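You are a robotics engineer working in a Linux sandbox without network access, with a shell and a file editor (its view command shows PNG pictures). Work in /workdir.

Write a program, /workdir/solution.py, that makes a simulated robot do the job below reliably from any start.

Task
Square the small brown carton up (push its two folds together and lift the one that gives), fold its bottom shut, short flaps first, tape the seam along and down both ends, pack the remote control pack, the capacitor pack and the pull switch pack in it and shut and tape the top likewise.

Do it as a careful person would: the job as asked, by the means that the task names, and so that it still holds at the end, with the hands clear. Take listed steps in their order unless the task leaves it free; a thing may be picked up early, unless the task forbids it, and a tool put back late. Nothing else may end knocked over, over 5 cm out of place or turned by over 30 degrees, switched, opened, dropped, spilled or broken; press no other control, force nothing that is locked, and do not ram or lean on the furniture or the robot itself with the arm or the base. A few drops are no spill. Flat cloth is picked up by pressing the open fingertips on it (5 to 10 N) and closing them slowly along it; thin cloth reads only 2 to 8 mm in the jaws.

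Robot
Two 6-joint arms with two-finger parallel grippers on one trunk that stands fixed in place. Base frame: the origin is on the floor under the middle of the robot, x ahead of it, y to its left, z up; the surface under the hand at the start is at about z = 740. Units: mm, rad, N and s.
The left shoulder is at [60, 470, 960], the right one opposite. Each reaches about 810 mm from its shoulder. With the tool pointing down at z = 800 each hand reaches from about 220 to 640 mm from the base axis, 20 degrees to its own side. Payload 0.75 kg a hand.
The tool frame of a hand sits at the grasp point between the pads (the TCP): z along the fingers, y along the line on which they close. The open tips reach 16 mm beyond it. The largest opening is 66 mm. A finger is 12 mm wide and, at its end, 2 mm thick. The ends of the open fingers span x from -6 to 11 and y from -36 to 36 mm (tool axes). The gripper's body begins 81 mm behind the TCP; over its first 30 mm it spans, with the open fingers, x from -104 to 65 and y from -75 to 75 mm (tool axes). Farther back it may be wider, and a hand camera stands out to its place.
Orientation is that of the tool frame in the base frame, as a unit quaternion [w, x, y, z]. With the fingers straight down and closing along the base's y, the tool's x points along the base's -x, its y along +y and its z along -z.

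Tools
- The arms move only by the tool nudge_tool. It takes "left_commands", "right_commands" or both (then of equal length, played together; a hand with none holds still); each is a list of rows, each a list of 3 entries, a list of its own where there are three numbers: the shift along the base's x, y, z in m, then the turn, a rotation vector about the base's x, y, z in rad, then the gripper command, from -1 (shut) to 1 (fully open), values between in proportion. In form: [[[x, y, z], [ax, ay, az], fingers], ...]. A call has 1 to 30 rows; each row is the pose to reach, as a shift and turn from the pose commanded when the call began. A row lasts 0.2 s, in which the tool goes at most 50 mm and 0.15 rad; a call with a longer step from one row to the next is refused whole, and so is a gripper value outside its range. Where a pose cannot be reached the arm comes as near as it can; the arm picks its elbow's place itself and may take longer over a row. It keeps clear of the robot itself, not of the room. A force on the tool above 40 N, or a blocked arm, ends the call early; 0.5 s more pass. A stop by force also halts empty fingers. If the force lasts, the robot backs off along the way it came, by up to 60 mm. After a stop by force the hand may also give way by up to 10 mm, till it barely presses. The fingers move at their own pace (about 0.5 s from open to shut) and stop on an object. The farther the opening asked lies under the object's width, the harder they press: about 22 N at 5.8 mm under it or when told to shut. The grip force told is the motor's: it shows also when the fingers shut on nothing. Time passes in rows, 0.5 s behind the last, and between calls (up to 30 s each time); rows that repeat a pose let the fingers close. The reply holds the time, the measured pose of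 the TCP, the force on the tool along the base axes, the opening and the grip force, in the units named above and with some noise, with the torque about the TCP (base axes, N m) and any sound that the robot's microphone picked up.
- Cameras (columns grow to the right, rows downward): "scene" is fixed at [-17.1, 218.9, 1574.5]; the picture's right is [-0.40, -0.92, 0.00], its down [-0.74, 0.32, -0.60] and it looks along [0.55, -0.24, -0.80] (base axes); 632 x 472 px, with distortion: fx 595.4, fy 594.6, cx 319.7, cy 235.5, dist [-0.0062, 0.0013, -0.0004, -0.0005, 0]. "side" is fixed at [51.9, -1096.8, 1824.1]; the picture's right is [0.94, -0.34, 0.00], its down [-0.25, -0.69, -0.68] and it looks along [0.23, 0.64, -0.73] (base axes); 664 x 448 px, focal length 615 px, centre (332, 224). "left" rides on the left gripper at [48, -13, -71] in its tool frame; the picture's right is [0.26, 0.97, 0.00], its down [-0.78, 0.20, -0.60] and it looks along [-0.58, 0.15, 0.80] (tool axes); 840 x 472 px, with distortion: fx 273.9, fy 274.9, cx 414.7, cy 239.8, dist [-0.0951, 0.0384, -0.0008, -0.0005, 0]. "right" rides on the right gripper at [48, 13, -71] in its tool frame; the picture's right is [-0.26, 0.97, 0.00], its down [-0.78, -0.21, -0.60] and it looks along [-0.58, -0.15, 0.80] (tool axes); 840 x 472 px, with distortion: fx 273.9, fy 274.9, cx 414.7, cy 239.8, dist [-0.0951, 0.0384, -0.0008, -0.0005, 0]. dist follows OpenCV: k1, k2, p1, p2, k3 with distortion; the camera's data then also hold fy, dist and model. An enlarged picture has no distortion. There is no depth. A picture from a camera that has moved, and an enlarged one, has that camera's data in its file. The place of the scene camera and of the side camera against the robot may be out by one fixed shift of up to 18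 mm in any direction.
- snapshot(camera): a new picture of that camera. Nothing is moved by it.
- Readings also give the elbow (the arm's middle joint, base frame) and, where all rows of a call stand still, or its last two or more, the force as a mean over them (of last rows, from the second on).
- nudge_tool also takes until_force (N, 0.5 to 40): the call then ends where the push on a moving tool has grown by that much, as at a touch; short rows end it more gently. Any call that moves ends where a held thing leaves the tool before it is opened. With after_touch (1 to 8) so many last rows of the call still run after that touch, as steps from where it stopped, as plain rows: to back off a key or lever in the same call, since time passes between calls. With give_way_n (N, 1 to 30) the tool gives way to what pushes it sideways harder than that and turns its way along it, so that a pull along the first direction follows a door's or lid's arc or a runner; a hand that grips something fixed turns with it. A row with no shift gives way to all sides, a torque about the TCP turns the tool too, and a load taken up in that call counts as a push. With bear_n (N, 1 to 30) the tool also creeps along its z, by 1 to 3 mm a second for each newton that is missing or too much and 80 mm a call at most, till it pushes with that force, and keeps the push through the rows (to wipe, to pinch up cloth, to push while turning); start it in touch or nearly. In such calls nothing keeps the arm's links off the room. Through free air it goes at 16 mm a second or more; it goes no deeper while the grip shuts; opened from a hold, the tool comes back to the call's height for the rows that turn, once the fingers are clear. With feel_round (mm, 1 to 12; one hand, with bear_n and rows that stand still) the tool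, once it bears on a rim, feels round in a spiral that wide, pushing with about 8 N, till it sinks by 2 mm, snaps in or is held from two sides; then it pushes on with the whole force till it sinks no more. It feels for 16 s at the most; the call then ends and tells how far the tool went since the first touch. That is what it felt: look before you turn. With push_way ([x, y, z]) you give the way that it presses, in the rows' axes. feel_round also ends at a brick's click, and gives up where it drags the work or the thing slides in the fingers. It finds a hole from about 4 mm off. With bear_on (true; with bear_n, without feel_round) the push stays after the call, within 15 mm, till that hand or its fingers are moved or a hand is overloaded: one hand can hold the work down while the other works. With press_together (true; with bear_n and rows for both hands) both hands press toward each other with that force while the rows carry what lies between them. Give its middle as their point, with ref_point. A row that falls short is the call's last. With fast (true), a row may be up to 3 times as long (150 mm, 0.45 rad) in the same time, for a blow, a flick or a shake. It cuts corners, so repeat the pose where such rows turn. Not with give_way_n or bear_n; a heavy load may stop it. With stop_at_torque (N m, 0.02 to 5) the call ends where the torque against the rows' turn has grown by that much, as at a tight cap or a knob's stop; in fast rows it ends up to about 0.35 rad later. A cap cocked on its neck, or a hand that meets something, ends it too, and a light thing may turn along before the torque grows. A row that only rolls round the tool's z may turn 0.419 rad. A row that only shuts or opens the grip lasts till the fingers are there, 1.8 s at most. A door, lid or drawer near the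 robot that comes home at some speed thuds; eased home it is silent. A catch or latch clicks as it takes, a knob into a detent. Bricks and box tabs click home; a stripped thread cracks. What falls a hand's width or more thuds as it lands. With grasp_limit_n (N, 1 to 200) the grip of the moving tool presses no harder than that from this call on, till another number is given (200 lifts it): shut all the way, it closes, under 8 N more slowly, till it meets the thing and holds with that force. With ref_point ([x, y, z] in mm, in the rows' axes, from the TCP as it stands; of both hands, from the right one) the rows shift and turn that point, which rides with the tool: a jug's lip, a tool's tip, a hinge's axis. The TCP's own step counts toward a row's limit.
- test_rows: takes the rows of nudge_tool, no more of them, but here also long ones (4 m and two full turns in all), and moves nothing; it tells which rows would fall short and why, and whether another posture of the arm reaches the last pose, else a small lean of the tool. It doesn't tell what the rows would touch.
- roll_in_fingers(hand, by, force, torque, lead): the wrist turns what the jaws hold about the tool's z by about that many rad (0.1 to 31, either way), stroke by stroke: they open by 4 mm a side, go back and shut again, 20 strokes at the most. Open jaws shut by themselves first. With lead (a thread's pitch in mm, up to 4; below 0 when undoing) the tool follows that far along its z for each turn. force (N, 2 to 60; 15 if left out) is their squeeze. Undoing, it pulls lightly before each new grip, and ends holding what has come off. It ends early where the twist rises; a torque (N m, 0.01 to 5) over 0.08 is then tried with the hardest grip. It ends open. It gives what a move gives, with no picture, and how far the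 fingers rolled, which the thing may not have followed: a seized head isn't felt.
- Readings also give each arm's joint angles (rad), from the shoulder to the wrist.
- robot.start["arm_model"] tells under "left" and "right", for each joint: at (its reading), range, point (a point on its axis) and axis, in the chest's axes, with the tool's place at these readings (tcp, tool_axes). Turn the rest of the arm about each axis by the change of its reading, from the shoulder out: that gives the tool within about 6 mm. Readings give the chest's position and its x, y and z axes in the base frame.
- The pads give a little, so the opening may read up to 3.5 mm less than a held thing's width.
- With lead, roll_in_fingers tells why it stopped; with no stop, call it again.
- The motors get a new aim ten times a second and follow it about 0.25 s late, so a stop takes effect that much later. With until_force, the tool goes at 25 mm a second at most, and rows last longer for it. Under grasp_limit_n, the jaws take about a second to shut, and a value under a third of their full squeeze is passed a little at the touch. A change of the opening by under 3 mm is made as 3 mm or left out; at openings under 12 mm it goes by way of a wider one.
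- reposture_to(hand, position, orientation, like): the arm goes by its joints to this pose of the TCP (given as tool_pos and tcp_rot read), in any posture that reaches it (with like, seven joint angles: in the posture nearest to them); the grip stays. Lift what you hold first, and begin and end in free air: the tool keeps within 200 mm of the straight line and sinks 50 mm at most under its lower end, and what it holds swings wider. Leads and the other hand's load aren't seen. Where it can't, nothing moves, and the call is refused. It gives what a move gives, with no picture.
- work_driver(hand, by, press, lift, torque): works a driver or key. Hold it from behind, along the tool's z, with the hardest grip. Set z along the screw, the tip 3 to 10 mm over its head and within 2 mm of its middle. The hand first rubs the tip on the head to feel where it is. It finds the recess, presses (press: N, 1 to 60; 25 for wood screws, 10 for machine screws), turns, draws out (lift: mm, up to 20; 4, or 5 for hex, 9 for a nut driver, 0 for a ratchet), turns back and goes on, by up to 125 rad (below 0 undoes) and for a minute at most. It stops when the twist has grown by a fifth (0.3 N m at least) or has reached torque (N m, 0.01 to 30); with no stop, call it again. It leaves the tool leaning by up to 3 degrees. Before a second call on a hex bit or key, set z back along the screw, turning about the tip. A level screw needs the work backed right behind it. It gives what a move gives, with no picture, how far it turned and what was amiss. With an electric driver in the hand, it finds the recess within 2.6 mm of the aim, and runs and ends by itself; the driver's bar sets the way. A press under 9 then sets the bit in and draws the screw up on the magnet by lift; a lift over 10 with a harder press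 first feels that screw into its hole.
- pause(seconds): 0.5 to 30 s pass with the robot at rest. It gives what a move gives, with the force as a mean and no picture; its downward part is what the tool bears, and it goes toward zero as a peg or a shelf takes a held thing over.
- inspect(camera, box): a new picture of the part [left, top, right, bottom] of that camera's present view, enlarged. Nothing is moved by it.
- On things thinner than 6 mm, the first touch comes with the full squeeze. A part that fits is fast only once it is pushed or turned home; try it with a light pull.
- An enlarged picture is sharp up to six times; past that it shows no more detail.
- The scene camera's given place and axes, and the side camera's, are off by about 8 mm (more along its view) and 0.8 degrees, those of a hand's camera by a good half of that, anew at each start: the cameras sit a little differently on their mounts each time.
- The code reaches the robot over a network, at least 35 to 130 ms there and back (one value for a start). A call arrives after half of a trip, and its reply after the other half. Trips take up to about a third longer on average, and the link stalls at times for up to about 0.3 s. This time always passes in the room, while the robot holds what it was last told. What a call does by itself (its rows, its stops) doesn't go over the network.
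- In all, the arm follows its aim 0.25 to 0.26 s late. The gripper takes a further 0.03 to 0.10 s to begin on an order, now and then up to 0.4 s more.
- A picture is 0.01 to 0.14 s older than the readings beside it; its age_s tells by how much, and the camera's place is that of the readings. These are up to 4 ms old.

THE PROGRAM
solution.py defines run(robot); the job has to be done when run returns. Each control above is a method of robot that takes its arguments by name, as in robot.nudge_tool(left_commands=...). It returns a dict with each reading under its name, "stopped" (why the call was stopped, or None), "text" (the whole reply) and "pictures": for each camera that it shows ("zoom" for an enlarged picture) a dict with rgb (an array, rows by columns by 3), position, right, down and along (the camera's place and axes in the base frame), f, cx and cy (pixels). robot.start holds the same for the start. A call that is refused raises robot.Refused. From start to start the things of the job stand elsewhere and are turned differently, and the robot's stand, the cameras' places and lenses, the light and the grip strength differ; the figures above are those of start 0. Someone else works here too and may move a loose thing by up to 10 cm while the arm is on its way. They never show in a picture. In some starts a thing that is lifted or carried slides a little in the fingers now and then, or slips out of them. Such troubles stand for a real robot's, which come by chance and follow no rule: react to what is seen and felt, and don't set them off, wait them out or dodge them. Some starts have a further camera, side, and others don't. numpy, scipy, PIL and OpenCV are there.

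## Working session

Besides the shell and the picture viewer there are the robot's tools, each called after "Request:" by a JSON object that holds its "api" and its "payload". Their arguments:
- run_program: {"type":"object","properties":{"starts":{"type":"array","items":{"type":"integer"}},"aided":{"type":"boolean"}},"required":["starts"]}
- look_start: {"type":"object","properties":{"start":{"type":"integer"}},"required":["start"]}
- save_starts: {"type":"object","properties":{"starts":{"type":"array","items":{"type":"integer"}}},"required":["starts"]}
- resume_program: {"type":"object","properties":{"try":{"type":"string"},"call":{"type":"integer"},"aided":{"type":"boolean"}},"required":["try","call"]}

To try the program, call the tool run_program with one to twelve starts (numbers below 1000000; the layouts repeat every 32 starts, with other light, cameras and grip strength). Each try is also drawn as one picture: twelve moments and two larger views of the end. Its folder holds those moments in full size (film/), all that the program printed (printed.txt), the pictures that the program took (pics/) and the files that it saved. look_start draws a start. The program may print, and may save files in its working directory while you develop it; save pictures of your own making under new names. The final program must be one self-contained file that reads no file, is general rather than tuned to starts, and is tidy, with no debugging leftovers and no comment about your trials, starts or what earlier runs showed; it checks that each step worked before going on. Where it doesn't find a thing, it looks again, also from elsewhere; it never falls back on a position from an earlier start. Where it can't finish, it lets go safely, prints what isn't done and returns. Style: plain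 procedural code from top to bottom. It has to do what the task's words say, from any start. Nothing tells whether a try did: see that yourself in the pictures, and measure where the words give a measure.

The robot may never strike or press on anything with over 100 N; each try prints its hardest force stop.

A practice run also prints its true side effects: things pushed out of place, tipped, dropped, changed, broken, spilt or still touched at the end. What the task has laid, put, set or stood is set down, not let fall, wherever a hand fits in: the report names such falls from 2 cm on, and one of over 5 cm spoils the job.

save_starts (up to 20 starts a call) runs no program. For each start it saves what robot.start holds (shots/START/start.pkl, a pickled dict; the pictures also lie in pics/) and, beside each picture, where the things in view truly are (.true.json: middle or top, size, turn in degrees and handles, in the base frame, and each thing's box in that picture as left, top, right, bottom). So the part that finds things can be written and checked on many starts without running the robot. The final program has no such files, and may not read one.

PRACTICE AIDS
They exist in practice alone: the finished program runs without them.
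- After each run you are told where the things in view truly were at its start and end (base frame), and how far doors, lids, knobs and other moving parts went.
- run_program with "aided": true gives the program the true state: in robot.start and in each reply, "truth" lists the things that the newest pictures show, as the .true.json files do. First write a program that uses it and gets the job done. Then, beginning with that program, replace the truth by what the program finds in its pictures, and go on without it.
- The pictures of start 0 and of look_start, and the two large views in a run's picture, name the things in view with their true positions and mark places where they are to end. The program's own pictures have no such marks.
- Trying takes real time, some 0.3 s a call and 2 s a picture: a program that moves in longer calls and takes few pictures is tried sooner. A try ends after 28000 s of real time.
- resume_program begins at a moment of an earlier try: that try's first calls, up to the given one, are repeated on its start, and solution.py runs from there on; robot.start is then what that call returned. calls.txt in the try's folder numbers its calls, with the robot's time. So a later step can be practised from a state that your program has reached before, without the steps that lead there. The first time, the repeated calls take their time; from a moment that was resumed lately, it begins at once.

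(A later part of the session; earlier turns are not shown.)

View /tmp/t109.png

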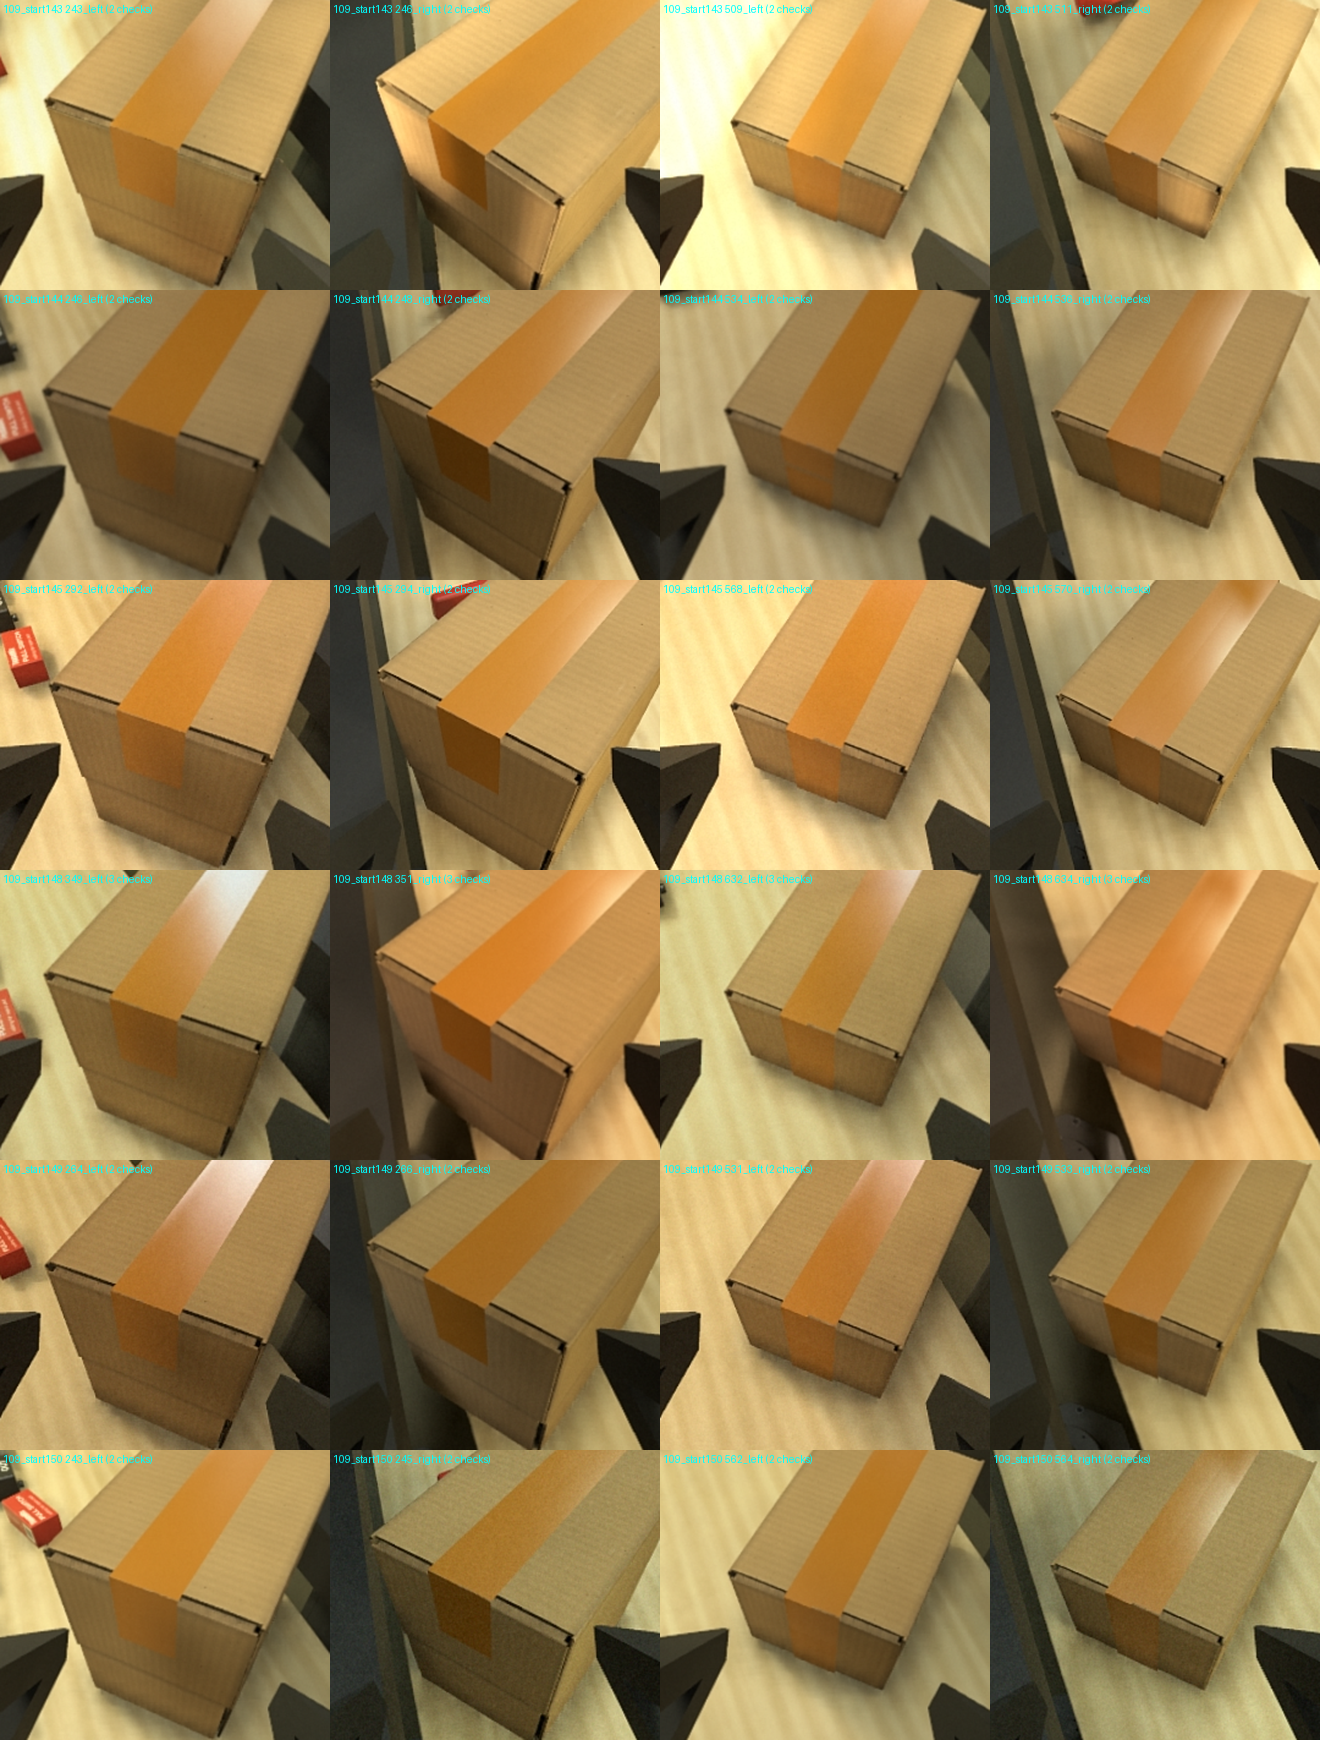

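Request:
{"api": "run_program", "payload": {"starts": [152,162,165,167,168,174]}}

```text
start 152: the program ran to its end; ended at 297 s after 186 calls; force stops 6, the hardest at 56 N; side effects: none; picture: runs/110_start152/film.png
truly, at the start (base frame, mm): small brown carton middle [378.0, 115.0, 742.0], turned -90.0 degrees; remote control pack middle [573.0, -40.0, 755.0], turned -91.0 degrees; small brown carton inside top [333.0, 115.0, 818.0], turned -90.0 degrees; capacitor pack middle [573.0, -215.0, 759.0], turned -88.0 degrees; pull switch pack middle [483.0, -225.0, 757.0], turned -91.0 degrees; small brown carton left wall middle [378.0, 150.0, 748.0], turned to 2.0 degrees (shut 90.0, open 0.0); small brown carton left bottom flap middle [293.0, 150.0, 748.0], turned to 0.0 degrees (shut 90.0, open 0.0); small brown carton left top flap middle [463.0, 150.0, 748.0], turned to 0.0 degrees (shut 90.0, open 0.0); small brown carton front bottom flap middle [289.0, 115.0, 742.0], turned to 0.0 degrees (shut 90.0, open 0.0); small brown carton front top flap middle [467.0, 115.0, 742.0], turned to 0.0 degrees (shut 90.0, open 0.0); red tape gun middle [418.0, 355.0, 769.0], turned 10.0 degrees; small brown carton back bottom flap middle [289.0, -35.0, 751.0], turned to 0.0 degrees (shut 90.0, open 0.0); small brown carton back wall middle [378.0, -35.0, 751.0], turned to 178.0 degrees (shut 90.0, open 0.0); small brown carton back top flap middle [467.0, -35.0, 751.0], turned to 0.0 degrees (shut 90.0, open 0.0); carton leaflet middle [738.0, 60.0, 873.0], turned -90.0 degrees
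truly, at the end (base frame, mm): small brown carton middle [354.0, 139.0, 742.0], turned -90.0 degrees; remote control pack middle [573.0, -40.0, 755.0], turned -91.0 degrees; small brown carton inside top [310.0, 138.0, 818.0], turned -90.0 degrees; capacitor pack middle [573.0, -215.0, 759.0], turned -88.0 degrees; pull switch pack middle [483.0, -225.0, 757.0], turned -91.0 degrees; red tape gun middle [418.0, 355.0, 769.0], turned 10.0 degrees; small brown carton left wall middle [354.0, 174.0, 748.0], turned to 2.0 degrees (shut 90.0, open 0.0); small brown carton left bottom flap middle [269.0, 173.0, 748.0], turned to 0.0 degrees (shut 90.0, open 0.0); small brown carton left top flap middle [439.0, 174.0, 748.0], turned to 0.0 degrees (shut 90.0, open 0.0); small brown carton front bottom flap middle [265.0, 138.0, 742.0], turned to 0.0 degrees (shut 90.0, open 0.0); small brown carton front top flap middle [443.0, 139.0, 742.0], turned to 0.0 degrees (shut 90.0, open 0.0); small brown carton right wall middle [356.0, -47.0, 744.0], turned to 2.0 degrees (shut 90.0, open 0.0); small brown carton right bottom flap middle [271.0, -47.0, 744.0], turned to -0.0 degrees (shut 90.0, open 0.0); small brown carton right top flap middle [441.0, -46.0, 744.0], turned to -0.0 degrees (shut 90.0, open 0.0); blue plug middle [604.0, -458.0, 746.0], turned 179.0 degrees; small brown carton back wall middle [355.0, -11.0, 751.0], turned to 178.0 degrees (shut 90.0, open 0.0)
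truly, parts that move: small brown carton left wall turns from 90 (shut) to 0 (open) degrees: 2 at the start, 2 to 2 on the way, 2 at the end; small brown carton left bottom flap turns from 90 (shut) to 0 (open) degrees: 0 at the start, 0 to 0 on the way, 0 at the end; small brown carton left top flap turns from 90 (shut) to 0 (open) degrees: 0 at the start, 0 to 0 on the way, 0 at the end; small brown carton front bottom flap turns from 90 (shut) to 0 (open) degrees: 0 at the start, 0 to 0 on the way, 0 at the end; small brown carton front top flap turns from 90 (shut) to 0 (open) degrees: 0 at the start, 0 to 0 on the way, 0 at the end; small brown carton back bottom flap turns from 90 (shut) to 0 (open) degrees: 0 at the start, 0 to 0 on the way, 0 at the end; small brown carton back wall turns from 90 (shut) to 0 (open) degrees: 178 at the start, 178 to 178 on the way, 178 at the end; small brown carton back top flap turns from 90 (shut) to 0 (open) degrees: 0 at the start, 0 to 0 on the way, 0 at the end
While trying to square the carton up: an arm was stopped: stopped in row 5 (right hand): the force on the tool passed its limit at 43 N (the readings are from after the stop); the commanded pose is now the measured one
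While trying to square the carton up: an arm was stopped: stopped in row 4 (right hand): the force on the tool passed its limit at 56 N (the readings are from after the stop); the commanded pose is now the measured one
While trying to square the carton up: an arm was stopped: stopped in row 3 (right hand): the force on the tool passed its limit at 42 N (the readings are from after the stop); the commanded pose is now the measured one
While trying to square the carton up: an arm was stopped: stopped in row 1 (right hand): the force on the tool passed its limit at 42 N (the readings are from after the stop); the commanded pose is now the measured one
While trying to square the carton up: an arm was stopped: stopped in row 1 (right hand): the force on the tool passed its limit at 41 N (the readings are from after the stop); the commanded pose is now the measured one
While trying to square the carton up: an arm was stopped: stopped in row 3 (right hand): the force on the tool passed its limit at 44 N (the readings are from after the stop); the commanded pose is now the measured one
Stopped: could not square the carton up. Not done: square the carton up, stand it on end, shut and tape its bottom, turn it over, pack the three packs, shut and tape its top.

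start 162: the program ran to its end; ended at 306 s after 188 calls; force stops 6, the hardest at 61 N; side effects: none; picture: runs/110_start162/film.png
truly, at the start (base frame, mm): remote control pack middle [560.0, -170.0, 755.0], turned -112.0 degrees; small brown carton inside top [349.0, 31.0, 818.0], turned -92.0 degrees; capacitor pack middle [584.0, -300.0, 759.0], turned -99.0 degrees; pull switch pack middle [496.0, -300.0, 757.0], turned -83.0 degrees; small brown carton left bottom flap middle [310.0, 68.0, 748.0], turned to 0.0 degrees (shut 90.0, open 0.0); small brown carton left wall middle [395.0, 64.0, 748.0], turned to 2.0 degrees (shut 90.0, open 0.0); small brown carton front bottom flap middle [304.0, 33.0, 742.0], turned to 0.0 degrees (shut 90.0, open 0.0); small brown carton left top flap middle [480.0, 61.0, 748.0], turned to 0.0 degrees (shut 90.0, open 0.0); small brown carton front top flap middle [482.0, 26.0, 742.0], turned to 0.0 degrees (shut 90.0, open 0.0); small brown carton back bottom flap middle [298.0, -117.0, 751.0], turned to 0.0 degrees (shut 90.0, open 0.0); small brown carton back wall middle [387.0, -120.0, 751.0], turned to 178.0 degrees (shut 90.0, open 0.0); red tape gun middle [404.0, 278.0, 769.0], turned 25.0 degrees; small brown carton back top flap middle [475.0, -124.0, 751.0], turned to 0.0 degrees (shut 90.0, open 0.0); small brown carton right top flap middle [470.0, -159.0, 744.0], turned to -0.0 degrees (shut 90.0, open 0.0)
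truly, at the end (base frame, mm): small brown carton middle [357.0, 44.0, 742.0], turned -91.0 degrees; remote control pack middle [560.0, -170.0, 755.0], turned -112.0 degrees; small brown carton inside top [312.0, 44.0, 818.0], turned -91.0 degrees; capacitor pack middle [584.0, -300.0, 759.0], turned -99.0 degrees; pull switch pack middle [496.0, -300.0, 757.0], turned -83.0 degrees; red tape gun middle [404.0, 278.0, 769.0], turned 25.0 degrees; small brown carton right wall middle [355.0, -141.0, 744.0], turned to 2.0 degrees (shut 90.0, open 0.0); small brown carton right bottom flap middle [270.0, -140.0, 744.0], turned to -0.0 degrees (shut 90.0, open 0.0); small brown carton right top flap middle [440.0, -142.0, 744.0], turned to -0.0 degrees (shut 90.0, open 0.0); small brown carton back wall middle [355.0, -106.0, 751.0], turned to 178.0 degrees (shut 90.0, open 0.0); small brown carton back bottom flap middle [266.0, -105.0, 751.0], turned to 0.0 degrees (shut 90.0, open 0.0); small brown carton back top flap middle [444.0, -107.0, 751.0], turned to 0.0 degrees (shut 90.0, open 0.0); small brown carton left wall middle [357.0, 79.0, 748.0], turned to 2.0 degrees (shut 90.0, open 0.0); small brown carton left bottom flap middle [272.0, 80.0, 748.0], turned to 0.0 degrees (shut 90.0, open 0.0); small brown carton left top flap middle [442.0, 78.0, 748.0], turned to 0.0 degrees (shut 90.0, open 0.0); small brown carton front bottom flap middle [268.0, 45.0, 742.0], turned to 0.0 degrees (shut 90.0, open 0.0)
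truly, parts that move: small brown carton left bottom flap turns from 90 (shut) to 0 (open) degrees: 0 at the start, 0 to 0 on the way, 0 at the end; small brown carton left wall turns from 90 (shut) to 0 (open) degrees: 2 at the start, 2 to 2 on the way, 2 at the end; small brown carton front bottom flap turns from 90 (shut) to 0 (open) degrees: 0 at the start, 0 to 0 on the way, 0 at the end; small brown carton left top flap turns from 90 (shut) to 0 (open) degrees: 0 at the start, 0 to 0 on the way, 0 at the end; small brown carton front top flap turns from 90 (shut) to 0 (open) degrees: 0 at the start, 0 to 0 on the way, 0 at the end; small brown carton back bottom flap turns from 90 (shut) to 0 (open) degrees: 0 at the start, 0 to 0 on the way, 0 at the end; small brown carton back wall turns from 90 (shut) to 0 (open) degrees: 178 at the start, 178 to 178 on the way, 178 at the end; small brown carton back top flap turns from 90 (shut) to 0 (open) degrees: 0 at the start, 0 to 0 on the way, 0 at the end
While trying to square the carton up: an arm was stopped: stopped in row 5 (right hand): the force on the tool passed its limit at 54 N (the readings are from after the stop); the commanded pose is now the measured one
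While trying to square the carton up: an arm was stopped: stopped in row 5 (right hand): the force on the tool passed its limit at 52 N (the readings are from after the stop); the commanded pose is now the measured one
While trying to square the carton up: an arm was stopped: stopped in row 3 (right hand): the force on the tool passed its limit at 51 N (the readings are from after the stop); the commanded pose is now the measured one
While trying to square the carton up: an arm was stopped: stopped in row 1 (right hand): the force on the tool passed its limit at 46 N (the readings are from after the stop); the commanded pose is now the measured one
While trying to square the carton up: an arm was stopped: stopped in row 1 (right hand): the force on the tool passed its limit at 52 N (the readings are from after the stop); the commanded pose is now the measured one
While trying to square the carton up: an arm was stopped: stopped in row 1 (right hand): the force on the tool passed its limit at 61 N (the readings are from after the stop); the commanded pose is now the measured one
Stopped: could not square the carton up. Not done: square the carton up, stand it on end, shut and tape its bottom, turn it over, pack the three packs, shut and tape its top.

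start 165: the program ran to its end; ended at 307 s after 189 calls; force stops 6, the hardest at 56 N; side effects: none; picture: runs/110_start165/film.png
truly, at the start (base frame, mm): small brown carton middle [325.0, 88.0, 742.0], turned -89.0 degrees; remote control pack middle [506.0, -50.0, 755.0], turned -89.0 degrees; small brown carton inside top [281.0, 87.0, 818.0], turned -89.0 degrees; capacitor pack middle [541.0, -272.0, 759.0], turned -97.0 degrees; pull switch pack middle [444.0, -271.0, 757.0], turned -91.0 degrees; small brown carton right wall middle [328.0, -98.0, 744.0], turned to 2.0 degrees (shut 90.0, open 0.0); small brown carton back wall middle [327.0, -62.0, 751.0], turned to 178.0 degrees (shut 90.0, open 0.0); small brown carton right bottom flap middle [243.0, -99.0, 744.0], turned to -0.0 degrees (shut 90.0, open 0.0); small brown carton back bottom flap middle [238.0, -63.0, 751.0], turned to 0.0 degrees (shut 90.0, open 0.0); small brown carton left bottom flap middle [240.0, 122.0, 748.0], turned to 0.0 degrees (shut 90.0, open 0.0); small brown carton right top flap middle [412.0, -96.0, 744.0], turned to -0.0 degrees (shut 90.0, open 0.0); small brown carton left wall middle [325.0, 123.0, 748.0], turned to 2.0 degrees (shut 90.0, open 0.0); small brown carton back top flap middle [416.0, -61.0, 751.0], turned to 0.0 degrees (shut 90.0, open 0.0); small brown carton front bottom flap middle [236.0, 86.0, 742.0], turned to 0.0 degrees (shut 90.0, open 0.0); small brown carton left top flap middle [410.0, 124.0, 748.0], turned to 0.0 degrees (shut 90.0, open 0.0); small brown carton front top flap middle [414.0, 89.0, 742.0], turned to 0.0 degrees (shut 90.0, open 0.0)
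truly, at the end (base frame, mm): small brown carton middle [308.0, 68.0, 742.0], turned -91.0 degrees; remote control pack middle [506.0, -50.0, 755.0], turned -89.0 degrees; small brown carton inside top [264.0, 69.0, 818.0], turned -91.0 degrees; capacitor pack middle [541.0, -272.0, 759.0], turned -97.0 degrees; pull switch pack middle [444.0, -271.0, 757.0], turned -91.0 degrees; red tape gun middle [336.0, 307.0, 769.0], turned 7.0 degrees; small brown carton right wall middle [306.0, -117.0, 744.0], turned to 2.0 degrees (shut 90.0, open 0.0); small brown carton right top flap middle [391.0, -118.0, 744.0], turned to -0.0 degrees (shut 90.0, open 0.0); small brown carton left wall middle [309.0, 103.0, 748.0], turned to 2.0 degrees (shut 90.0, open 0.0); small brown carton back wall middle [307.0, -82.0, 751.0], turned to 178.0 degrees (shut 90.0, open 0.0); small brown carton right bottom flap middle [221.0, -116.0, 744.0], turned to -0.0 degrees (shut 90.0, open 0.0); small brown carton back top flap middle [395.0, -83.0, 751.0], turned to 0.0 degrees (shut 90.0, open 0.0); small brown carton left top flap middle [394.0, 102.0, 748.0], turned to 0.0 degrees (shut 90.0, open 0.0); small brown carton left bottom flap middle [224.0, 104.0, 748.0], turned to 0.0 degrees (shut 90.0, open 0.0); small brown carton back bottom flap middle [218.0, -81.0, 751.0], turned to 0.0 degrees (shut 90.0, open 0.0); small brown carton front top flap middle [397.0, 67.0, 742.0], turned to 0.0 degrees (shut 90.0, open 0.0)
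truly, parts that move: small brown carton right wall turns from 90 (shut) to 0 (open) degrees: 2 at the start, 2 to 2 on the way, 2 at the end; small brown carton back wall turns from 90 (shut) to 0 (open) degrees: 178 at the start, 178 to 178 on the way, 178 at the end; small brown carton right bottom flap turns from 90 (shut) to 0 (open) degrees: -0 at the start, -0 to -0 on the way, -0 at the end; small brown carton back bottom flap turns from 90 (shut) to 0 (open) degrees: 0 at the start, 0 to 0 on the way, 0 at the end; small brown carton left bottom flap turns from 90 (shut) to 0 (open) degrees: 0 at the start, 0 to 0 on the way, 0 at the end; small brown carton right top flap turns from 90 (shut) to 0 (open) degrees: -0 at the start, -0 to -0 on the way, -0 at the end; small brown carton left wall turns from 90 (shut) to 0 (open) degrees: 2 at the start, 2 to 2 on the way, 2 at the end; small brown carton back top flap turns from 90 (shut) to 0 (open) degrees: 0 at the start, 0 to 0 on the way, 0 at the end
While trying to square the carton up: an arm was stopped: stopped in row 5 (right hand): the force on the tool passed its limit at 56 N (the readings are from after the stop); the commanded pose is now the measured one
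While trying to square the carton up: an arm was stopped: stopped in row 5 (right hand): the force on the tool passed its limit at 54 N (the readings are from after the stop); the commanded pose is now the measured one
While trying to square the carton up: an arm was stopped: stopped in row 3 (right hand): the force on the tool passed its limit at 47 N (the readings are from after the stop); the commanded pose is now the measured one
While trying to square the carton up: an arm was stopped: stopped in row 2 (right hand): the force on the tool passed its limit at 40 N (the readings are from after the stop); the commanded pose is now the measured one
While trying to square the carton up: an arm was stopped: stopped in row 1 (right hand): the force on the tool passed its limit at 52 N (the readings are from after the stop); the commanded pose is now the measured one
While trying to square the carton up: an arm was stopped: stopped in row 1 (right hand): the force on the tool passed its limit at 49 N (the readings are from after the stop); the commanded pose is now the measured one
Stopped: could not square the carton up. Not done: square the carton up, stand it on end, shut and tape its bottom, turn it over, pack the three packs, shut and tape its top.

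start 167: the program ran to its end; ended at 999 s after 500 calls; force stops 0; side effects: none; picture: runs/110_start167/film.png
truly, at the start (base frame, mm): small brown carton middle [332.0, 122.0, 742.0], turned -79.0 degrees; remote control pack middle [564.0, 16.0, 755.0], turned -88.0 degrees; small brown carton inside top [288.0, 114.0, 818.0], turned -79.0 degrees; capacitor pack middle [598.0, -169.0, 759.0], turned -100.0 degrees; pull switch pack middle [490.0, -164.0, 757.0], turned -102.0 degrees; small brown carton left top flap middle [409.0, 172.0, 748.0], turned to 0.0 degrees (shut 90.0, open 0.0); small brown carton left wall middle [326.0, 157.0, 748.0], turned to 2.0 degrees (shut 90.0, open 0.0); small brown carton front top flap middle [419.0, 138.0, 742.0], turned to 0.0 degrees (shut 90.0, open 0.0); small brown carton right wall middle [366.0, -60.0, 744.0], turned to 2.0 degrees (shut 90.0, open 0.0); small brown carton right bottom flap middle [283.0, -75.0, 744.0], turned to -0.0 degrees (shut 90.0, open 0.0); small brown carton back wall middle [360.0, -25.0, 751.0], turned to 178.0 degrees (shut 90.0, open 0.0); small brown carton back bottom flap middle [272.0, -41.0, 751.0], turned to 0.0 degrees (shut 90.0, open 0.0); small brown carton left bottom flap middle [242.0, 141.0, 748.0], turned to 0.0 degrees (shut 90.0, open 0.0); small brown carton right top flap middle [450.0, -44.0, 744.0], turned to -0.0 degrees (shut 90.0, open 0.0); small brown carton front bottom flap middle [245.0, 106.0, 742.0], turned to 0.0 degrees (shut 90.0, open 0.0); small brown carton back top flap middle [447.0, -9.0, 751.0], turned to 0.0 degrees (shut 90.0, open 0.0)
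truly, at the end (base frame, mm): small brown carton middle [396.0, -48.0, 792.0], turned -138.0 degrees; remote control pack middle [347.0, -32.0, 762.0], turned -142.0 degrees; small brown carton inside top [344.0, 9.0, 748.0], turned -138.0 degrees; capacitor pack middle [363.0, 71.0, 766.0], turned -136.0 degrees; pull switch pack middle [292.0, 12.0, 764.0], turned -138.0 degrees; red tape gun middle [426.0, 411.0, 769.0], turned 17.0 degrees; small brown carton left top flap middle [398.0, 57.0, 839.0], turned to 90.0 degrees (shut 90.0, open 0.0); small brown carton right top flap middle [289.0, -42.0, 839.0], turned to 90.0 degrees (shut 90.0, open 0.0); small brown carton back top flap middle [316.0, 35.0, 843.0], turned to 90.3 degrees (shut 90.0, open 0.0); small brown carton left wall middle [426.0, 83.0, 792.0], turned to 88.9 degrees (shut 90.0, open 0.0); small brown carton back wall middle [290.0, 63.0, 792.0], turned to 91.1 degrees (shut 90.0, open 0.0); small brown carton front top flap middle [370.0, -20.0, 843.0], turned to 90.3 degrees (shut 90.0, open 0.0); small brown carton right wall middle [261.0, -68.0, 792.0], turned to 88.9 degrees (shut 90.0, open 0.0); small brown carton left bottom flap middle [398.0, 57.0, 745.0], turned to 89.7 degrees (shut 90.0, open 0.0); blue plug middle [604.0, -408.0, 746.0], turned 179.0 degrees; small brown carton back bottom flap middle [316.0, 35.0, 742.0], turned to 90.0 degrees (shut 90.0, open 0.0)
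truly, parts that move: small brown carton left top flap turns from 90 (shut) to 0 (open) degrees: 0 at the start, -4.3 to 134.4 on the way, 90 at the end; small brown carton left wall turns from 90 (shut) to 0 (open) degrees: 2 at the start, 2 to 135 on the way, 88.9 at the end; small brown carton front top flap turns from 90 (shut) to 0 (open) degrees: 0 at the start, -134.8 to 90.3 on the way, 90.3 at the end; small brown carton right wall turns from 90 (shut) to 0 (open) degrees: 2 at the start, 2 to 135 on the way, 88.9 at the end; small brown carton right bottom flap turns from 90 (shut) to 0 (open) degrees: -0 at the start, -0.4 to 140.8 on the way, 89.7 at the end; small brown carton back wall turns from 90 (shut) to 0 (open) degrees: 178 at the start, 45 to 178 on the way, 91.1 at the end; small brown carton back bottom flap turns from 90 (shut) to 0 (open) degrees: 0 at the start, 0 to 90.4 on the way, 90 at the end; small brown carton left bottom flap turns from 90 (shut) to 0 (open) degrees: 0 at the start, -1.2 to 141.2 on the way, 89.7 at the end

start 168: the program ran to its end; ended at 958 s after 508 calls; force stops 1, the hardest at 40 N; side effects: none; picture: runs/110_start168/film.png
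truly, at the start (base frame, mm): small brown carton middle [417.0, 63.0, 742.0], turned -98.0 degrees; remote control pack middle [571.0, -67.0, 755.0], turned -87.0 degrees; small brown carton inside top [373.0, 69.0, 818.0], turned -98.0 degrees; capacitor pack middle [565.0, -237.0, 759.0], turned -79.0 degrees; pull switch pack middle [446.0, -291.0, 757.0], turned -82.0 degrees; small brown carton right wall middle [391.0, -120.0, 744.0], turned to 2.0 degrees (shut 90.0, open 0.0); small brown carton back wall middle [396.0, -85.0, 751.0], turned to 178.0 degrees (shut 90.0, open 0.0); small brown carton right bottom flap middle [307.0, -108.0, 744.0], turned to -0.0 degrees (shut 90.0, open 0.0); small brown carton right top flap middle [476.0, -132.0, 744.0], turned to -0.0 degrees (shut 90.0, open 0.0); small brown carton back bottom flap middle [308.0, -73.0, 751.0], turned to 0.0 degrees (shut 90.0, open 0.0); small brown carton back top flap middle [484.0, -97.0, 751.0], turned to 0.0 degrees (shut 90.0, open 0.0); small brown carton left bottom flap middle [337.0, 110.0, 748.0], turned to 0.0 degrees (shut 90.0, open 0.0); small brown carton front bottom flap middle [329.0, 75.0, 742.0], turned to 0.0 degrees (shut 90.0, open 0.0); small brown carton left wall middle [422.0, 98.0, 748.0], turned to 2.0 degrees (shut 90.0, open 0.0); small brown carton left top flap middle [506.0, 86.0, 748.0], turned to 0.0 degrees (shut 90.0, open 0.0); small brown carton front top flap middle [505.0, 51.0, 742.0], turned to 0.0 degrees (shut 90.0, open 0.0)
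truly, at the end (base frame, mm): small brown carton middle [409.0, -58.0, 792.0], turned -141.0 degrees; remote control pack middle [400.0, -9.0, 762.0], turned -134.0 degrees; small brown carton inside top [361.0, 1.0, 748.0], turned -141.0 degrees; capacitor pack middle [386.0, 65.0, 766.0], turned -137.0 degrees; pull switch pack middle [310.0, 8.0, 764.0], turned -137.0 degrees; red tape gun middle [425.0, 334.0, 769.0], turned -6.0 degrees; small brown carton right top flap middle [302.0, -45.0, 839.0], turned to 90.6 degrees (shut 90.0, open 0.0); small brown carton left top flap middle [417.0, 47.0, 839.0], turned to 90.5 degrees (shut 90.0, open 0.0); small brown carton front top flap middle [385.0, -28.0, 843.0], turned to 90.4 degrees (shut 90.0, open 0.0); small brown carton back top flap middle [335.0, 30.0, 843.0], turned to 90.4 degrees (shut 90.0, open 0.0); small brown carton right wall middle [273.0, -70.0, 792.0], turned to 89.1 degrees (shut 90.0, open 0.0); small brown carton back wall middle [310.0, 60.0, 792.0], turned to 90.9 degrees (shut 90.0, open 0.0); small brown carton left wall middle [446.0, 72.0, 792.0], turned to 89.1 degrees (shut 90.0, open 0.0); small brown carton right bottom flap middle [302.0, -45.0, 745.0], turned to 89.7 degrees (shut 90.0, open 0.0); small brown carton left bottom flap middle [417.0, 47.0, 745.0], turned to 89.7 degrees (shut 90.0, open 0.0); small brown carton front bottom flap middle [385.0, -28.0, 742.0], turned to 90.0 degrees (shut 90.0, open 0.0)
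truly, parts that move: small brown carton right wall turns from 90 (shut) to 0 (open) degrees: 2 at the start, 2 to 135 on the way, 89.1 at the end; small brown carton back wall turns from 90 (shut) to 0 (open) degrees: 178 at the start, 45 to 178 on the way, 90.9 at the end; small brown carton right bottom flap turns from 90 (shut) to 0 (open) degrees: -0 at the start, -1.3 to 141 on the way, 89.7 at the end; small brown carton right top flap turns from 90 (shut) to 0 (open) degrees: -0 at the start, -4.9 to 138.7 on the way, 90.6 at the end; small brown carton back bottom flap turns from 90 (shut) to 0 (open) degrees: 0 at the start, -0.6 to 90.4 on the way, 90 at the end; small brown carton back top flap turns from 90 (shut) to 0 (open) degrees: 0 at the start, -131.7 to 90.4 on the way, 90.4 at the end; small brown carton left bottom flap turns from 90 (shut) to 0 (open) degrees: 0 at the start, -1.5 to 141.1 on the way, 89.7 at the end; small brown carton front bottom flap turns from 90 (shut) to 0 (open) degrees: 0 at the start, -0.9 to 90.4 on the way, 90 at the end
While trying to square the carton up: an arm was stopped: stopped in row 5 (left hand): the force on the tool passed its limit at 40 N (the readings are from after the stop); the commanded pose is now the measured one

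start 174: the program ran to its end; ended at 953 s after 484 calls; force stops 0; side effects: none; picture: runs/110_start174/film.png
truly, at the start (base frame, mm): small brown carton middle [351.0, 128.0, 742.0], turned -106.0 degrees; remote control pack middle [494.0, -55.0, 755.0], turned -92.0 degrees; small brown carton inside top [308.0, 140.0, 818.0], turned -106.0 degrees; capacitor pack middle [550.0, -231.0, 759.0], turned -118.0 degrees; pull switch pack middle [453.0, -231.0, 757.0], turned -88.0 degrees; small brown carton back top flap middle [396.0, -41.0, 751.0], turned to 0.0 degrees (shut 90.0, open 0.0); small brown carton back wall middle [310.0, -17.0, 751.0], turned to 178.0 degrees (shut 90.0, open 0.0); small brown carton left wall middle [360.0, 161.0, 748.0], turned to 2.0 degrees (shut 90.0, open 0.0); small brown carton left bottom flap middle [278.0, 184.0, 748.0], turned to 0.0 degrees (shut 90.0, open 0.0); small brown carton front bottom flap middle [265.0, 151.0, 742.0], turned to 0.0 degrees (shut 90.0, open 0.0); small brown carton left top flap middle [442.0, 139.0, 748.0], turned to 0.0 degrees (shut 90.0, open 0.0); small brown carton back bottom flap middle [225.0, 7.0, 751.0], turned to 0.0 degrees (shut 90.0, open 0.0); small brown carton front top flap middle [436.0, 104.0, 742.0], turned to 0.0 degrees (shut 90.0, open 0.0); red tape gun middle [354.0, 345.0, 769.0], turned 0.0 degrees; blue plug middle [554.0, -458.0, 746.0], turned 179.0 degrees; carton leaflet middle [720.0, 42.0, 873.0], turned -86.0 degrees
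truly, at the end (base frame, mm): small brown carton middle [401.0, -51.0, 792.0], turned -138.0 degrees; remote control pack middle [389.0, -4.0, 762.0], turned -138.0 degrees; small brown carton inside top [349.0, 6.0, 748.0], turned -138.0 degrees; capacitor pack middle [370.0, 71.0, 766.0], turned -134.0 degrees; pull switch pack middle [300.0, 11.0, 764.0], turned -138.0 degrees; red tape gun middle [356.0, 344.0, 769.0], turned 0.0 degrees; small brown carton right top flap middle [293.0, -44.0, 839.0], turned to 90.0 degrees (shut 90.0, open 0.0); small brown carton left top flap middle [403.0, 54.0, 839.0], turned to 90.0 degrees (shut 90.0, open 0.0); small brown carton back top flap middle [322.0, 33.0, 843.0], turned to 90.3 degrees (shut 90.0, open 0.0); small brown carton right wall middle [265.0, -70.0, 792.0], turned to 89.1 degrees (shut 90.0, open 0.0); small brown carton front top flap middle [375.0, -23.0, 843.0], turned to 90.3 degrees (shut 90.0, open 0.0); small brown carton left wall middle [431.0, 80.0, 792.0], turned to 89.1 degrees (shut 90.0, open 0.0); small brown carton back wall middle [296.0, 61.0, 792.0], turned to 90.9 degrees (shut 90.0, open 0.0); blue plug middle [554.0, -458.0, 746.0], turned 179.0 degrees; small brown carton left bottom flap middle [403.0, 54.0, 745.0], turned to 89.7 degrees (shut 90.0, open 0.0); green plug middle [590.0, -458.0, 746.0], turned 179.0 degrees
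truly, parts that move: small brown carton back top flap turns from 90 (shut) to 0 (open) degrees: 0 at the start, -128.9 to 90.4 on the way, 90.3 at the end; small brown carton back wall turns from 90 (shut) to 0 (open) degrees: 178 at the start, 45 to 178 on the way, 90.9 at the end; small brown carton left wall turns from 90 (shut) to 0 (open) degrees: 2 at the start, 2 to 135 on the way, 89.1 at the end; small brown carton left bottom flap turns from 90 (shut) to 0 (open) degrees: 0 at the start, 0 to 140.7 on the way, 89.7 at the end; small brown carton front bottom flap turns from 90 (shut) to 0 (open) degrees: 0 at the start, 0 to 90.4 on the way, 90 at the end; small brown carton left top flap turns from 90 (shut) to 0 (open) degrees: 0 at the start, -2.6 to 134.4 on the way, 90 at the end; small brown carton back bottom flap turns from 90 (shut) to 0 (open) degrees: 0 at the start, 0 to 90.3 on the way, 90 at the end; small brown carton front top flap turns from 90 (shut) to 0 (open) degrees: 0 at the start, -133.2 to 90.3 on the way, 90.3 at the end
```

```bash
cd /workdir; sed -n 52,112p runs/110_start152/calls.txt | tr '\n' ';'; echo; cat src/dev1.py; cat src/x6.py; cat tools/tr.sh; diff <(sed -n '/^def fold_tips/,/^# ---/p' final_098.py) <(sed -n '/^def fold_tips/,/^# ---/p' final_109.py)
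```

```text
52 88.1 s nudge_tool;53 90.4 s reposture_to;54 90.5 s snapshot;55 91.7 s nudge_tool;56 93.7 s reposture_to;57 93.7 s snapshot;58 95.6 s nudge_tool;59 98.4 s reposture_to;60 99.6 s nudge_tool;61 101.7 s reposture_to;62 102.9 s nudge_tool;63 104.2 s nudge_tool;64 105.0 s nudge_tool;65 106.5 s nudge_tool;66 107.2 s reposture_to;67 108.0 s reposture_to;68 108.8 s reposture_to;69 109.6 s reposture_to;70 113.3 s nudge_tool;71 117.1 s nudge_tool;72 118.3 s nudge_tool;73 120.8 s reposture_to;74 120.8 s snapshot;75 122.4 s nudge_tool;76 124.5 s reposture_to;77 124.6 s snapshot;78 128.4 s nudge_tool;79 131.0 s reposture_to;80 132.2 s nudge_tool;81 134.3 s reposture_to;82 135.5 s nudge_tool;83 136.4 s nudge_tool;84 137.8 s nudge_tool;85 138.6 s nudge_tool;86 140.0 s nudge_tool;87 140.8 s reposture_to;88 141.5 s reposture_to;89 142.3 s reposture_to;90 143.1 s reposture_to;91 146.8 s nudge_tool;92 150.6 s nudge_tool;93 151.8 s nudge_tool;94 154.3 s reposture_to;95 154.4 s snapshot;96 155.6 s nudge_tool;97 157.7 s reposture_to;98 157.7 s snapshot;99 161.6 s nudge_tool;100 164.2 s reposture_to;101 165.4 s nudge_tool;102 167.5 s reposture_to;103 168.7 s nudge_tool;104 169.5 s nudge_tool;105 170.8 s nudge_tool;106 171.8 s nudge_tool;107 172.8 s nudge_tool;108 173.6 s reposture_to;109 174.4 s reposture_to;110 175.1 s reposture_to;111 175.9 s reposture_to;112 179.7 s nudge_tool;
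# ---- dev: truth logs, marks at each step, truth as a fallback for vision
def _c(n): return V(*DEV['T'][n]['centre'])
def true_carton(T=None, seen=None, gauge=None):
    T = T or DEV['T']; c = lambda n: V(*T[n]['centre'])
    try: a, b, f, k = c('c left wall'), c('c right wall'), c('c'), c('c back wall')
    except KeyError: return None
    mid = (a + b + f + k) / 4; t = a - b; t *= np.sign(t[1] + .3*t[0]); yaw = np.degrees(np.arctan2(t[1], t[0])); v = k - f
    w = V(*T['c left wall']['axis']); standing = abs(w[2]) > .7
    if standing: sq = (np.degrees(np.arctan2(v[1], v[0])) - yaw) % 180
    else: sq = np.degrees(np.arctan2(abs(v[2]), -np.sign(v[2]) * v @ unit(t)))
    if not standing and abs(v[2]) < 20: sq = T['c left wall']['now']
    up = Z if standing else -np.cross(unit(t), Z); ends = {}
    for e in ('top', 'bottom'):
        fl = {n: T[n] for n in T if n.startswith('c ') and n.endswith(e)}
        ends[bool((np.mean([V(*x['pivot']) for x in fl.values()], 0) - mid) @ up > 0)] = fl
    if len(ends) < 2: return None
    other = np.mean([x['now'] for x in ends[False].values()])
    m = carton_at(*mid[:2], yaw, sq, (0,)*4, standing, 90 if other > 45 else 0); hinge = m['shape'][0][0::3]
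    flaps = [0]*4
    for n, x in ends[True].items(): flaps[norm(hinge - c({'left': 'c left wall', 'right': 'c right wall', 'front': 'c', 'back': 'c back wall'}[n.split()[1]]), axis=1).argmin()] = x['now']
    g = DEV.get('gauge', O) if gauge is None else gauge
    out = carton_like(m, np.r_[mid[:2] + g[:2], yaw + g[2], sq, flaps]); out['dz'] = mid[2] - m['middle'][2]; out['other'] = [round(x['now']) for x in ends[False].values()]
    return out
def true_thing(name):
    t = DEV['T'].get('red tape gun' if name == GUN else name)
    return None if t is None else np.r_[V(*t['centre'][:2], t['yaw']) + DEV.get('gauge', O), 0]
def true_gun():
    t = DEV['T']['red tape gun']; s = ARM['left']; c = V(*t['centre']); d = V(*t['handles'][0]) - c
    R0 = s['R'] @ gun_in_hand(40, O)[1]
    def res(w):
        R = rotvec(w) @ R0
        return np.r_[R @ V(-93.6, -16.5, 0) - d, 2*(np.degrees(np.arccos(np.clip(R[2, 2], -1, 1))) - t['tilt']), 80*np.cross(R[:, 0], heading(t['yaw']))[2], .5*w]
    R = rotvec(least_squares(res, V(.01, .01, .01)).x) @ R0
    return s['R'].T @ (c + DEV.get('gauge', O) * (1, 1, 0) - s['p']), s['R'].T @ R
def gun_words(m, g): return 'beta %.0f pry %.1f lean %.1f tcp %s roller %s' % (np.degrees(np.arctan2(g[2, 0], -g[2, 2])), np.degrees(np.arcsin(g[1, 0])), np.degrees(np.arcsin(g[1, 2])), f1(-g.T @ m), f0(m + g @ ROLLER))
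_survey = survey
def survey():
    ok = _survey()
    if ok and DEV['T']:
        t = true_carton(gauge=O) or STATE['carton']; DEV['gauge'] = STATE['carton']['fit'][:3] - t['fit'][:3]
        print('survey', f0(STATE['carton']['fit'][:3]), 'gauge', f1(DEV['gauge']), 'edge', STATE['edge'], *[f0(wrap(p[:4] - true_thing(n), 180)) for n, p in STATE['things'].items() if true_thing(n) is not None])
    return ok
_see_carton, _fit_carton = see_carton, fit_carton
TRUST = False
def fit_carton(views, guesses):
    c, met = _fit_carton(views, guesses); DEV['met'] = met
    if met <= .6: print('    poor look', f0(c['fit']), round(met, 2))
    return c, met
def see_carton(hands=HANDS):
    new = bool(STATE['guesses']); DEV['tag'] = 'carton'; c = _see_carton(hands); DEV['tag'] = None
    if new:
        t = true_carton() if DEV['T'] else None
        print('    carton', f0(c['fit']), 'm%.2f' % DEV['met'], *(['| off', f0(c['fit'] - t['fit']), 'dz', round(t['dz'])] if t and (np.any(np.abs(c['fit'] - t['fit']) > V(5, 5, 3, 4, 9, 9, 9, 9)) or abs(t['dz']) > 4) else []))
    return c
_see_gun = see_gun_in_hand
def see_gun_in_hand():
    DEV['tag'] = 'gun'; _see_gun(); DEV['tag'] = None
    m, g = STATE['gun']; t = true_gun() if 'red tape gun' in DEV['seen'] else None
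    print('    gun', round(np.degrees(np.arctan2(g[2, 0], -g[2, 2]))), f0(-g.T @ m), *(['off', f0((m + g @ ROLLER - t[0] - t[1] @ ROLLER) @ g)] if t else []))
_taped_points = taped_points
def taped_points(views, carton, points):
    r = _taped_points(views, carton, points)
    if len(points) > 5: print('    seam', r.sum())
    else: print('    end', '+-'[int((points[0] - carton['middle']) @ carton['along'] < 0)], ''.join('.#'[int(x)] for x in _taped_points(views, carton, points[0] + (7 - np.arange(14) * 5)[:, None] * Z)))
    return r
_shows_pack = shows_pack
def shows_pack(view, carton, name):
    r = _shows_pack(view, carton, name); t = DEV['T'].get(name)
    print('    in carton', r, *([f0((V(*t['centre']) - carton['middle']) @ rz(carton['yaw']))] if t else [])); return r
TRACE = open('trace.txt', 'w'); _call1 = call
def call(name, **k):
    import sys
    r = _call1(name, **k); f = sys._getframe(1); where = ''
    while f and not where:
        if f.f_code.co_name == DEV.get('step') or f.f_code.co_name.startswith('tape_'): where = '%s+%d' % (f.f_code.co_name[:12], f.f_lineno - f.f_code.co_firstlineno)
        f = f.f_back
    if where and name != 'snapshot':
        t = true_carton() if DEV['T'] else None; s = '%d %d %s' % (DEV['n'], DEV['clock'], where)
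        for h in HANDS:
            if h + '_commands' in k or k.get('hand') == h or name == 'pause': s += ' %s%s F%s w%.0f' % (h[0], f0(ARM[h]['p']), f0(ARM[h]['force']), ARM[h]['opening'])
        if t: s += ' c%s z%d' % (f0(t['fit']), round(t['middle'][2] + t['dz']))
        if 'gun' in STATE and 'red tape gun' in DEV['seen'] and t:
            m, g = true_gun(); s += ' rol%s b%.0f' % (f0((ARM['left']['p'] + ARM['left']['R'] @ (m + g @ ROLLER) - t['middle']) @ rz(t['yaw'])), np.degrees(np.arctan2(g[2, 0], -g[2, 2])))
            P = lambda p, R: f0((p + R @ ARM['left']['push_at'] - t['middle']) @ rz(t['yaw']))
            s += ' pry%.1f mod%s aim%s' % (np.degrees(np.arcsin(g[1, 0])), P(ARM['left']['p'], ARM['left']['R']), P(ARM['left']['aim_p'], ARM['left']['aim_R']))
        if DEV.get('step') == 'fetch_gun' and 'red tape gun' in DEV['seen']: g = DEV['T']['red tape gun']; s += ' GUN%s y%d t%d' % (f0(g['centre']), g['yaw'], g['tilt'])
        s += ' '.join(l[6:] for l in r['text'].split('\n') if l.startswith('heard'))
        builtins.print(s.replace(', ', ' '), file=TRACE, flush=True)
    return r
def _wrap(name):
    f = globals()[name]
    def g(*a, **k):
        DEV['k'] = DEV.get('k', 0) + 1; n = '%02d' % DEV['k']
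        pickle.dump((ARM, {k: v for k, v in STATE.items() if k not in ('robot', 'troubles')}, {k: v for k, v in DEV.items() if k != 'pics'}), open(n + '.pkl', 'wb'))
        print(n, name, 'call', DEV['n'], 't', round(DEV['clock']), *[f0(x) if isinstance(x, np.ndarray) else x for x in a if isinstance(x, (np.ndarray, str, int))])
        DEV['step'] = name
        try: return f(*a, **k)
        finally: dump()
    globals()[name] = g
for _n in 'slide_flat open_carton quarter_turn shove drag fold_short_flaps spread_long_flaps fold_long_flaps take_gun run_tape put_gun_back fetch_gun pack lay_down back_off'.split(): _wrap(_n)
_run = run
def run_from(robot, f, first, last=6, before=None):
    resume(robot, f); STATE['troubles'] = RuntimeError, robot.Refused; DEV['k'] -= 1
    try:
        if before: before()
        for what, step in JOB[first:last]: step()
    except STATE['troubles'] as e: print('Stopped:', e); back_off()
    for h in HANDS: park(h)
_find_thing = find_thing
def find_thing(name, *a, **k):
    try: r = _find_thing(name, *a, **k)
    except RuntimeError: r = None
    t = DEV['T'].get('red tape gun' if name == GUN else name)
    if t and (r is None or name != GUN or STATE.get('gun_astray') or abs(r[3]) > 1): print('    found', name[:4], None if r is None else f0(r), 'true', f0(t['centre']), round(t['yaw']), 't%d' % t.get('tilt', 0))
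    if r is None: raise RuntimeError('the %s is not to be seen' % name)
    return r
def run(robot):
    import traceback
    try: main(robot)
    except Exception: print(traceback.format_exc())
    print('END call', DEV['n'], 't', round(DEV['clock']), 'real', round(time.time() - DEV['t0'])); dump()
def main(robot): _run(robot)
def main(robot):
    del JOB[1:]
    _run(robot)
#!/bin/bash
# tr.sh rundir [pattern] : compact taping trace
cd /workdir; grep -E "end [+-]|seam|True|False|STOP|While|Stopped|Error" runs/$1*/log.txt | cut -c1-160 | tr '\n' ';'; echo; grep -E "${2:-tape_far}" runs/$1*/trace.txt | sed -E 's/^([0-9]+) [0-9]+ [a-z_]+/\1 /; s/ c\[[^]]*\] z[0-9]+//; s/ r\[[^]]*\] F\[[^]]*\] w[0-9]+//; s/ l\[[^]]*\]//' | cut -c1-130
14c14
<     right = high_fold + skin + Z * (lift - min(square / 4, 10 + tipped / 5, 14))
---
>     right = high_fold + skin + Z * (lift - np.clip(square / 4, 3.5, min(10 + tipped / 5, 14)))
21,22c21,24
<     def apart(poses, left, right):
<         return [(p + carton['along'] * by, *rest) for (p, *rest), by in zip(poses, (left, -right))]
---
>     def tips(square, squeeze, tipped=0, lift=0, left=0, right=0):
>         lower = np.interp(square, (6, 20), (2 * min(attempt, 3), 0))
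>         gaps = carton['along'] * left, -carton['along'] * right - Z * lower
>         return [(p + gap, *rest) for (p, *rest), gap in zip(fold_tips(carton, square, tipped, squeeze, lift), gaps)]
27,28c29,30
<     approach(apart(fold_tips(carton, start, 0, 0, 70), 10, 12))
<     both(apart(fold_tips(carton, start, 0, 0, 10), 7, 10), step=20)
---
>     approach(tips(start, 0, lift=70, left=10, right=12))
>     both(tips(start, 0, lift=12, left=7, right=10), step=20)
32c34,35
<     both(apart(fold_tips(carton, start, 0, 0), 7, 10), step=4, dwell=1)
---
>     both(tips(start, 0, left=7, right=10), step=4, dwell=1)
>     settle('right')
35,37c38,40
<     first = np.interp(start, *squeezes) * (1 + .15 * attempt)
<     go('right', apart(fold_tips(carton, start, 0, 4), 0, -4)[1], step=5)
<     both(*[fold_tips(carton, start, 0, first * share) for share in (.3, .6, .85, 1)], step=4, dwell=1)
---
>     first = np.interp(start, *squeezes) * (1 + .1 * attempt)
>     go('right', tips(start, 4, right=-4)[1], step=5)
>     both(*[tips(start, first * share) for share in (.3, .6, .85, 1)], step=4, dwell=1)
39,40c42
<         way = [fold_tips(carton, a, 0, min(first, np.interp(a, *squeezes) + 3 * attempt * (a < 25)))
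<                for a in angles if a > start]
---
>         way = [tips(a, min(first, np.interp(a, *squeezes) + 3 * attempt * (a < 25))) for a in angles if a > start]
45c47
<     both(*[fold_tips(carton, 85 + tipped, tipped, 6) for tipped in (0, 10, 20, 30, 40, 51)], step=12)
---
>     both(*[tips(85 + tipped, 6, tipped) for tipped in (0, 10, 20, 30, 40, 51)], step=12)
47,48c49,50
<     both(*[fold_tips(carton, 95 + .8 * tipped, tipped, tipped / 10) for tipped in (50, 40, 30, 20, 10, 0)], step=12)
<     both(apart(fold_tips(carton, 95, 0, 0, 10), 40, 45), apart(fold_tips(carton, 95, 0, 0, 120), 60, 70), step=20)
---
>     both(*[tips(95 + .8 * tipped, tipped / 10, tipped) for tipped in (50, 40, 30, 20, 10, 0)], step=12)
>     both(tips(95, 0, lift=10, left=40, right=45), tips(95, 0, lift=120, left=60, right=70), step=20)
```

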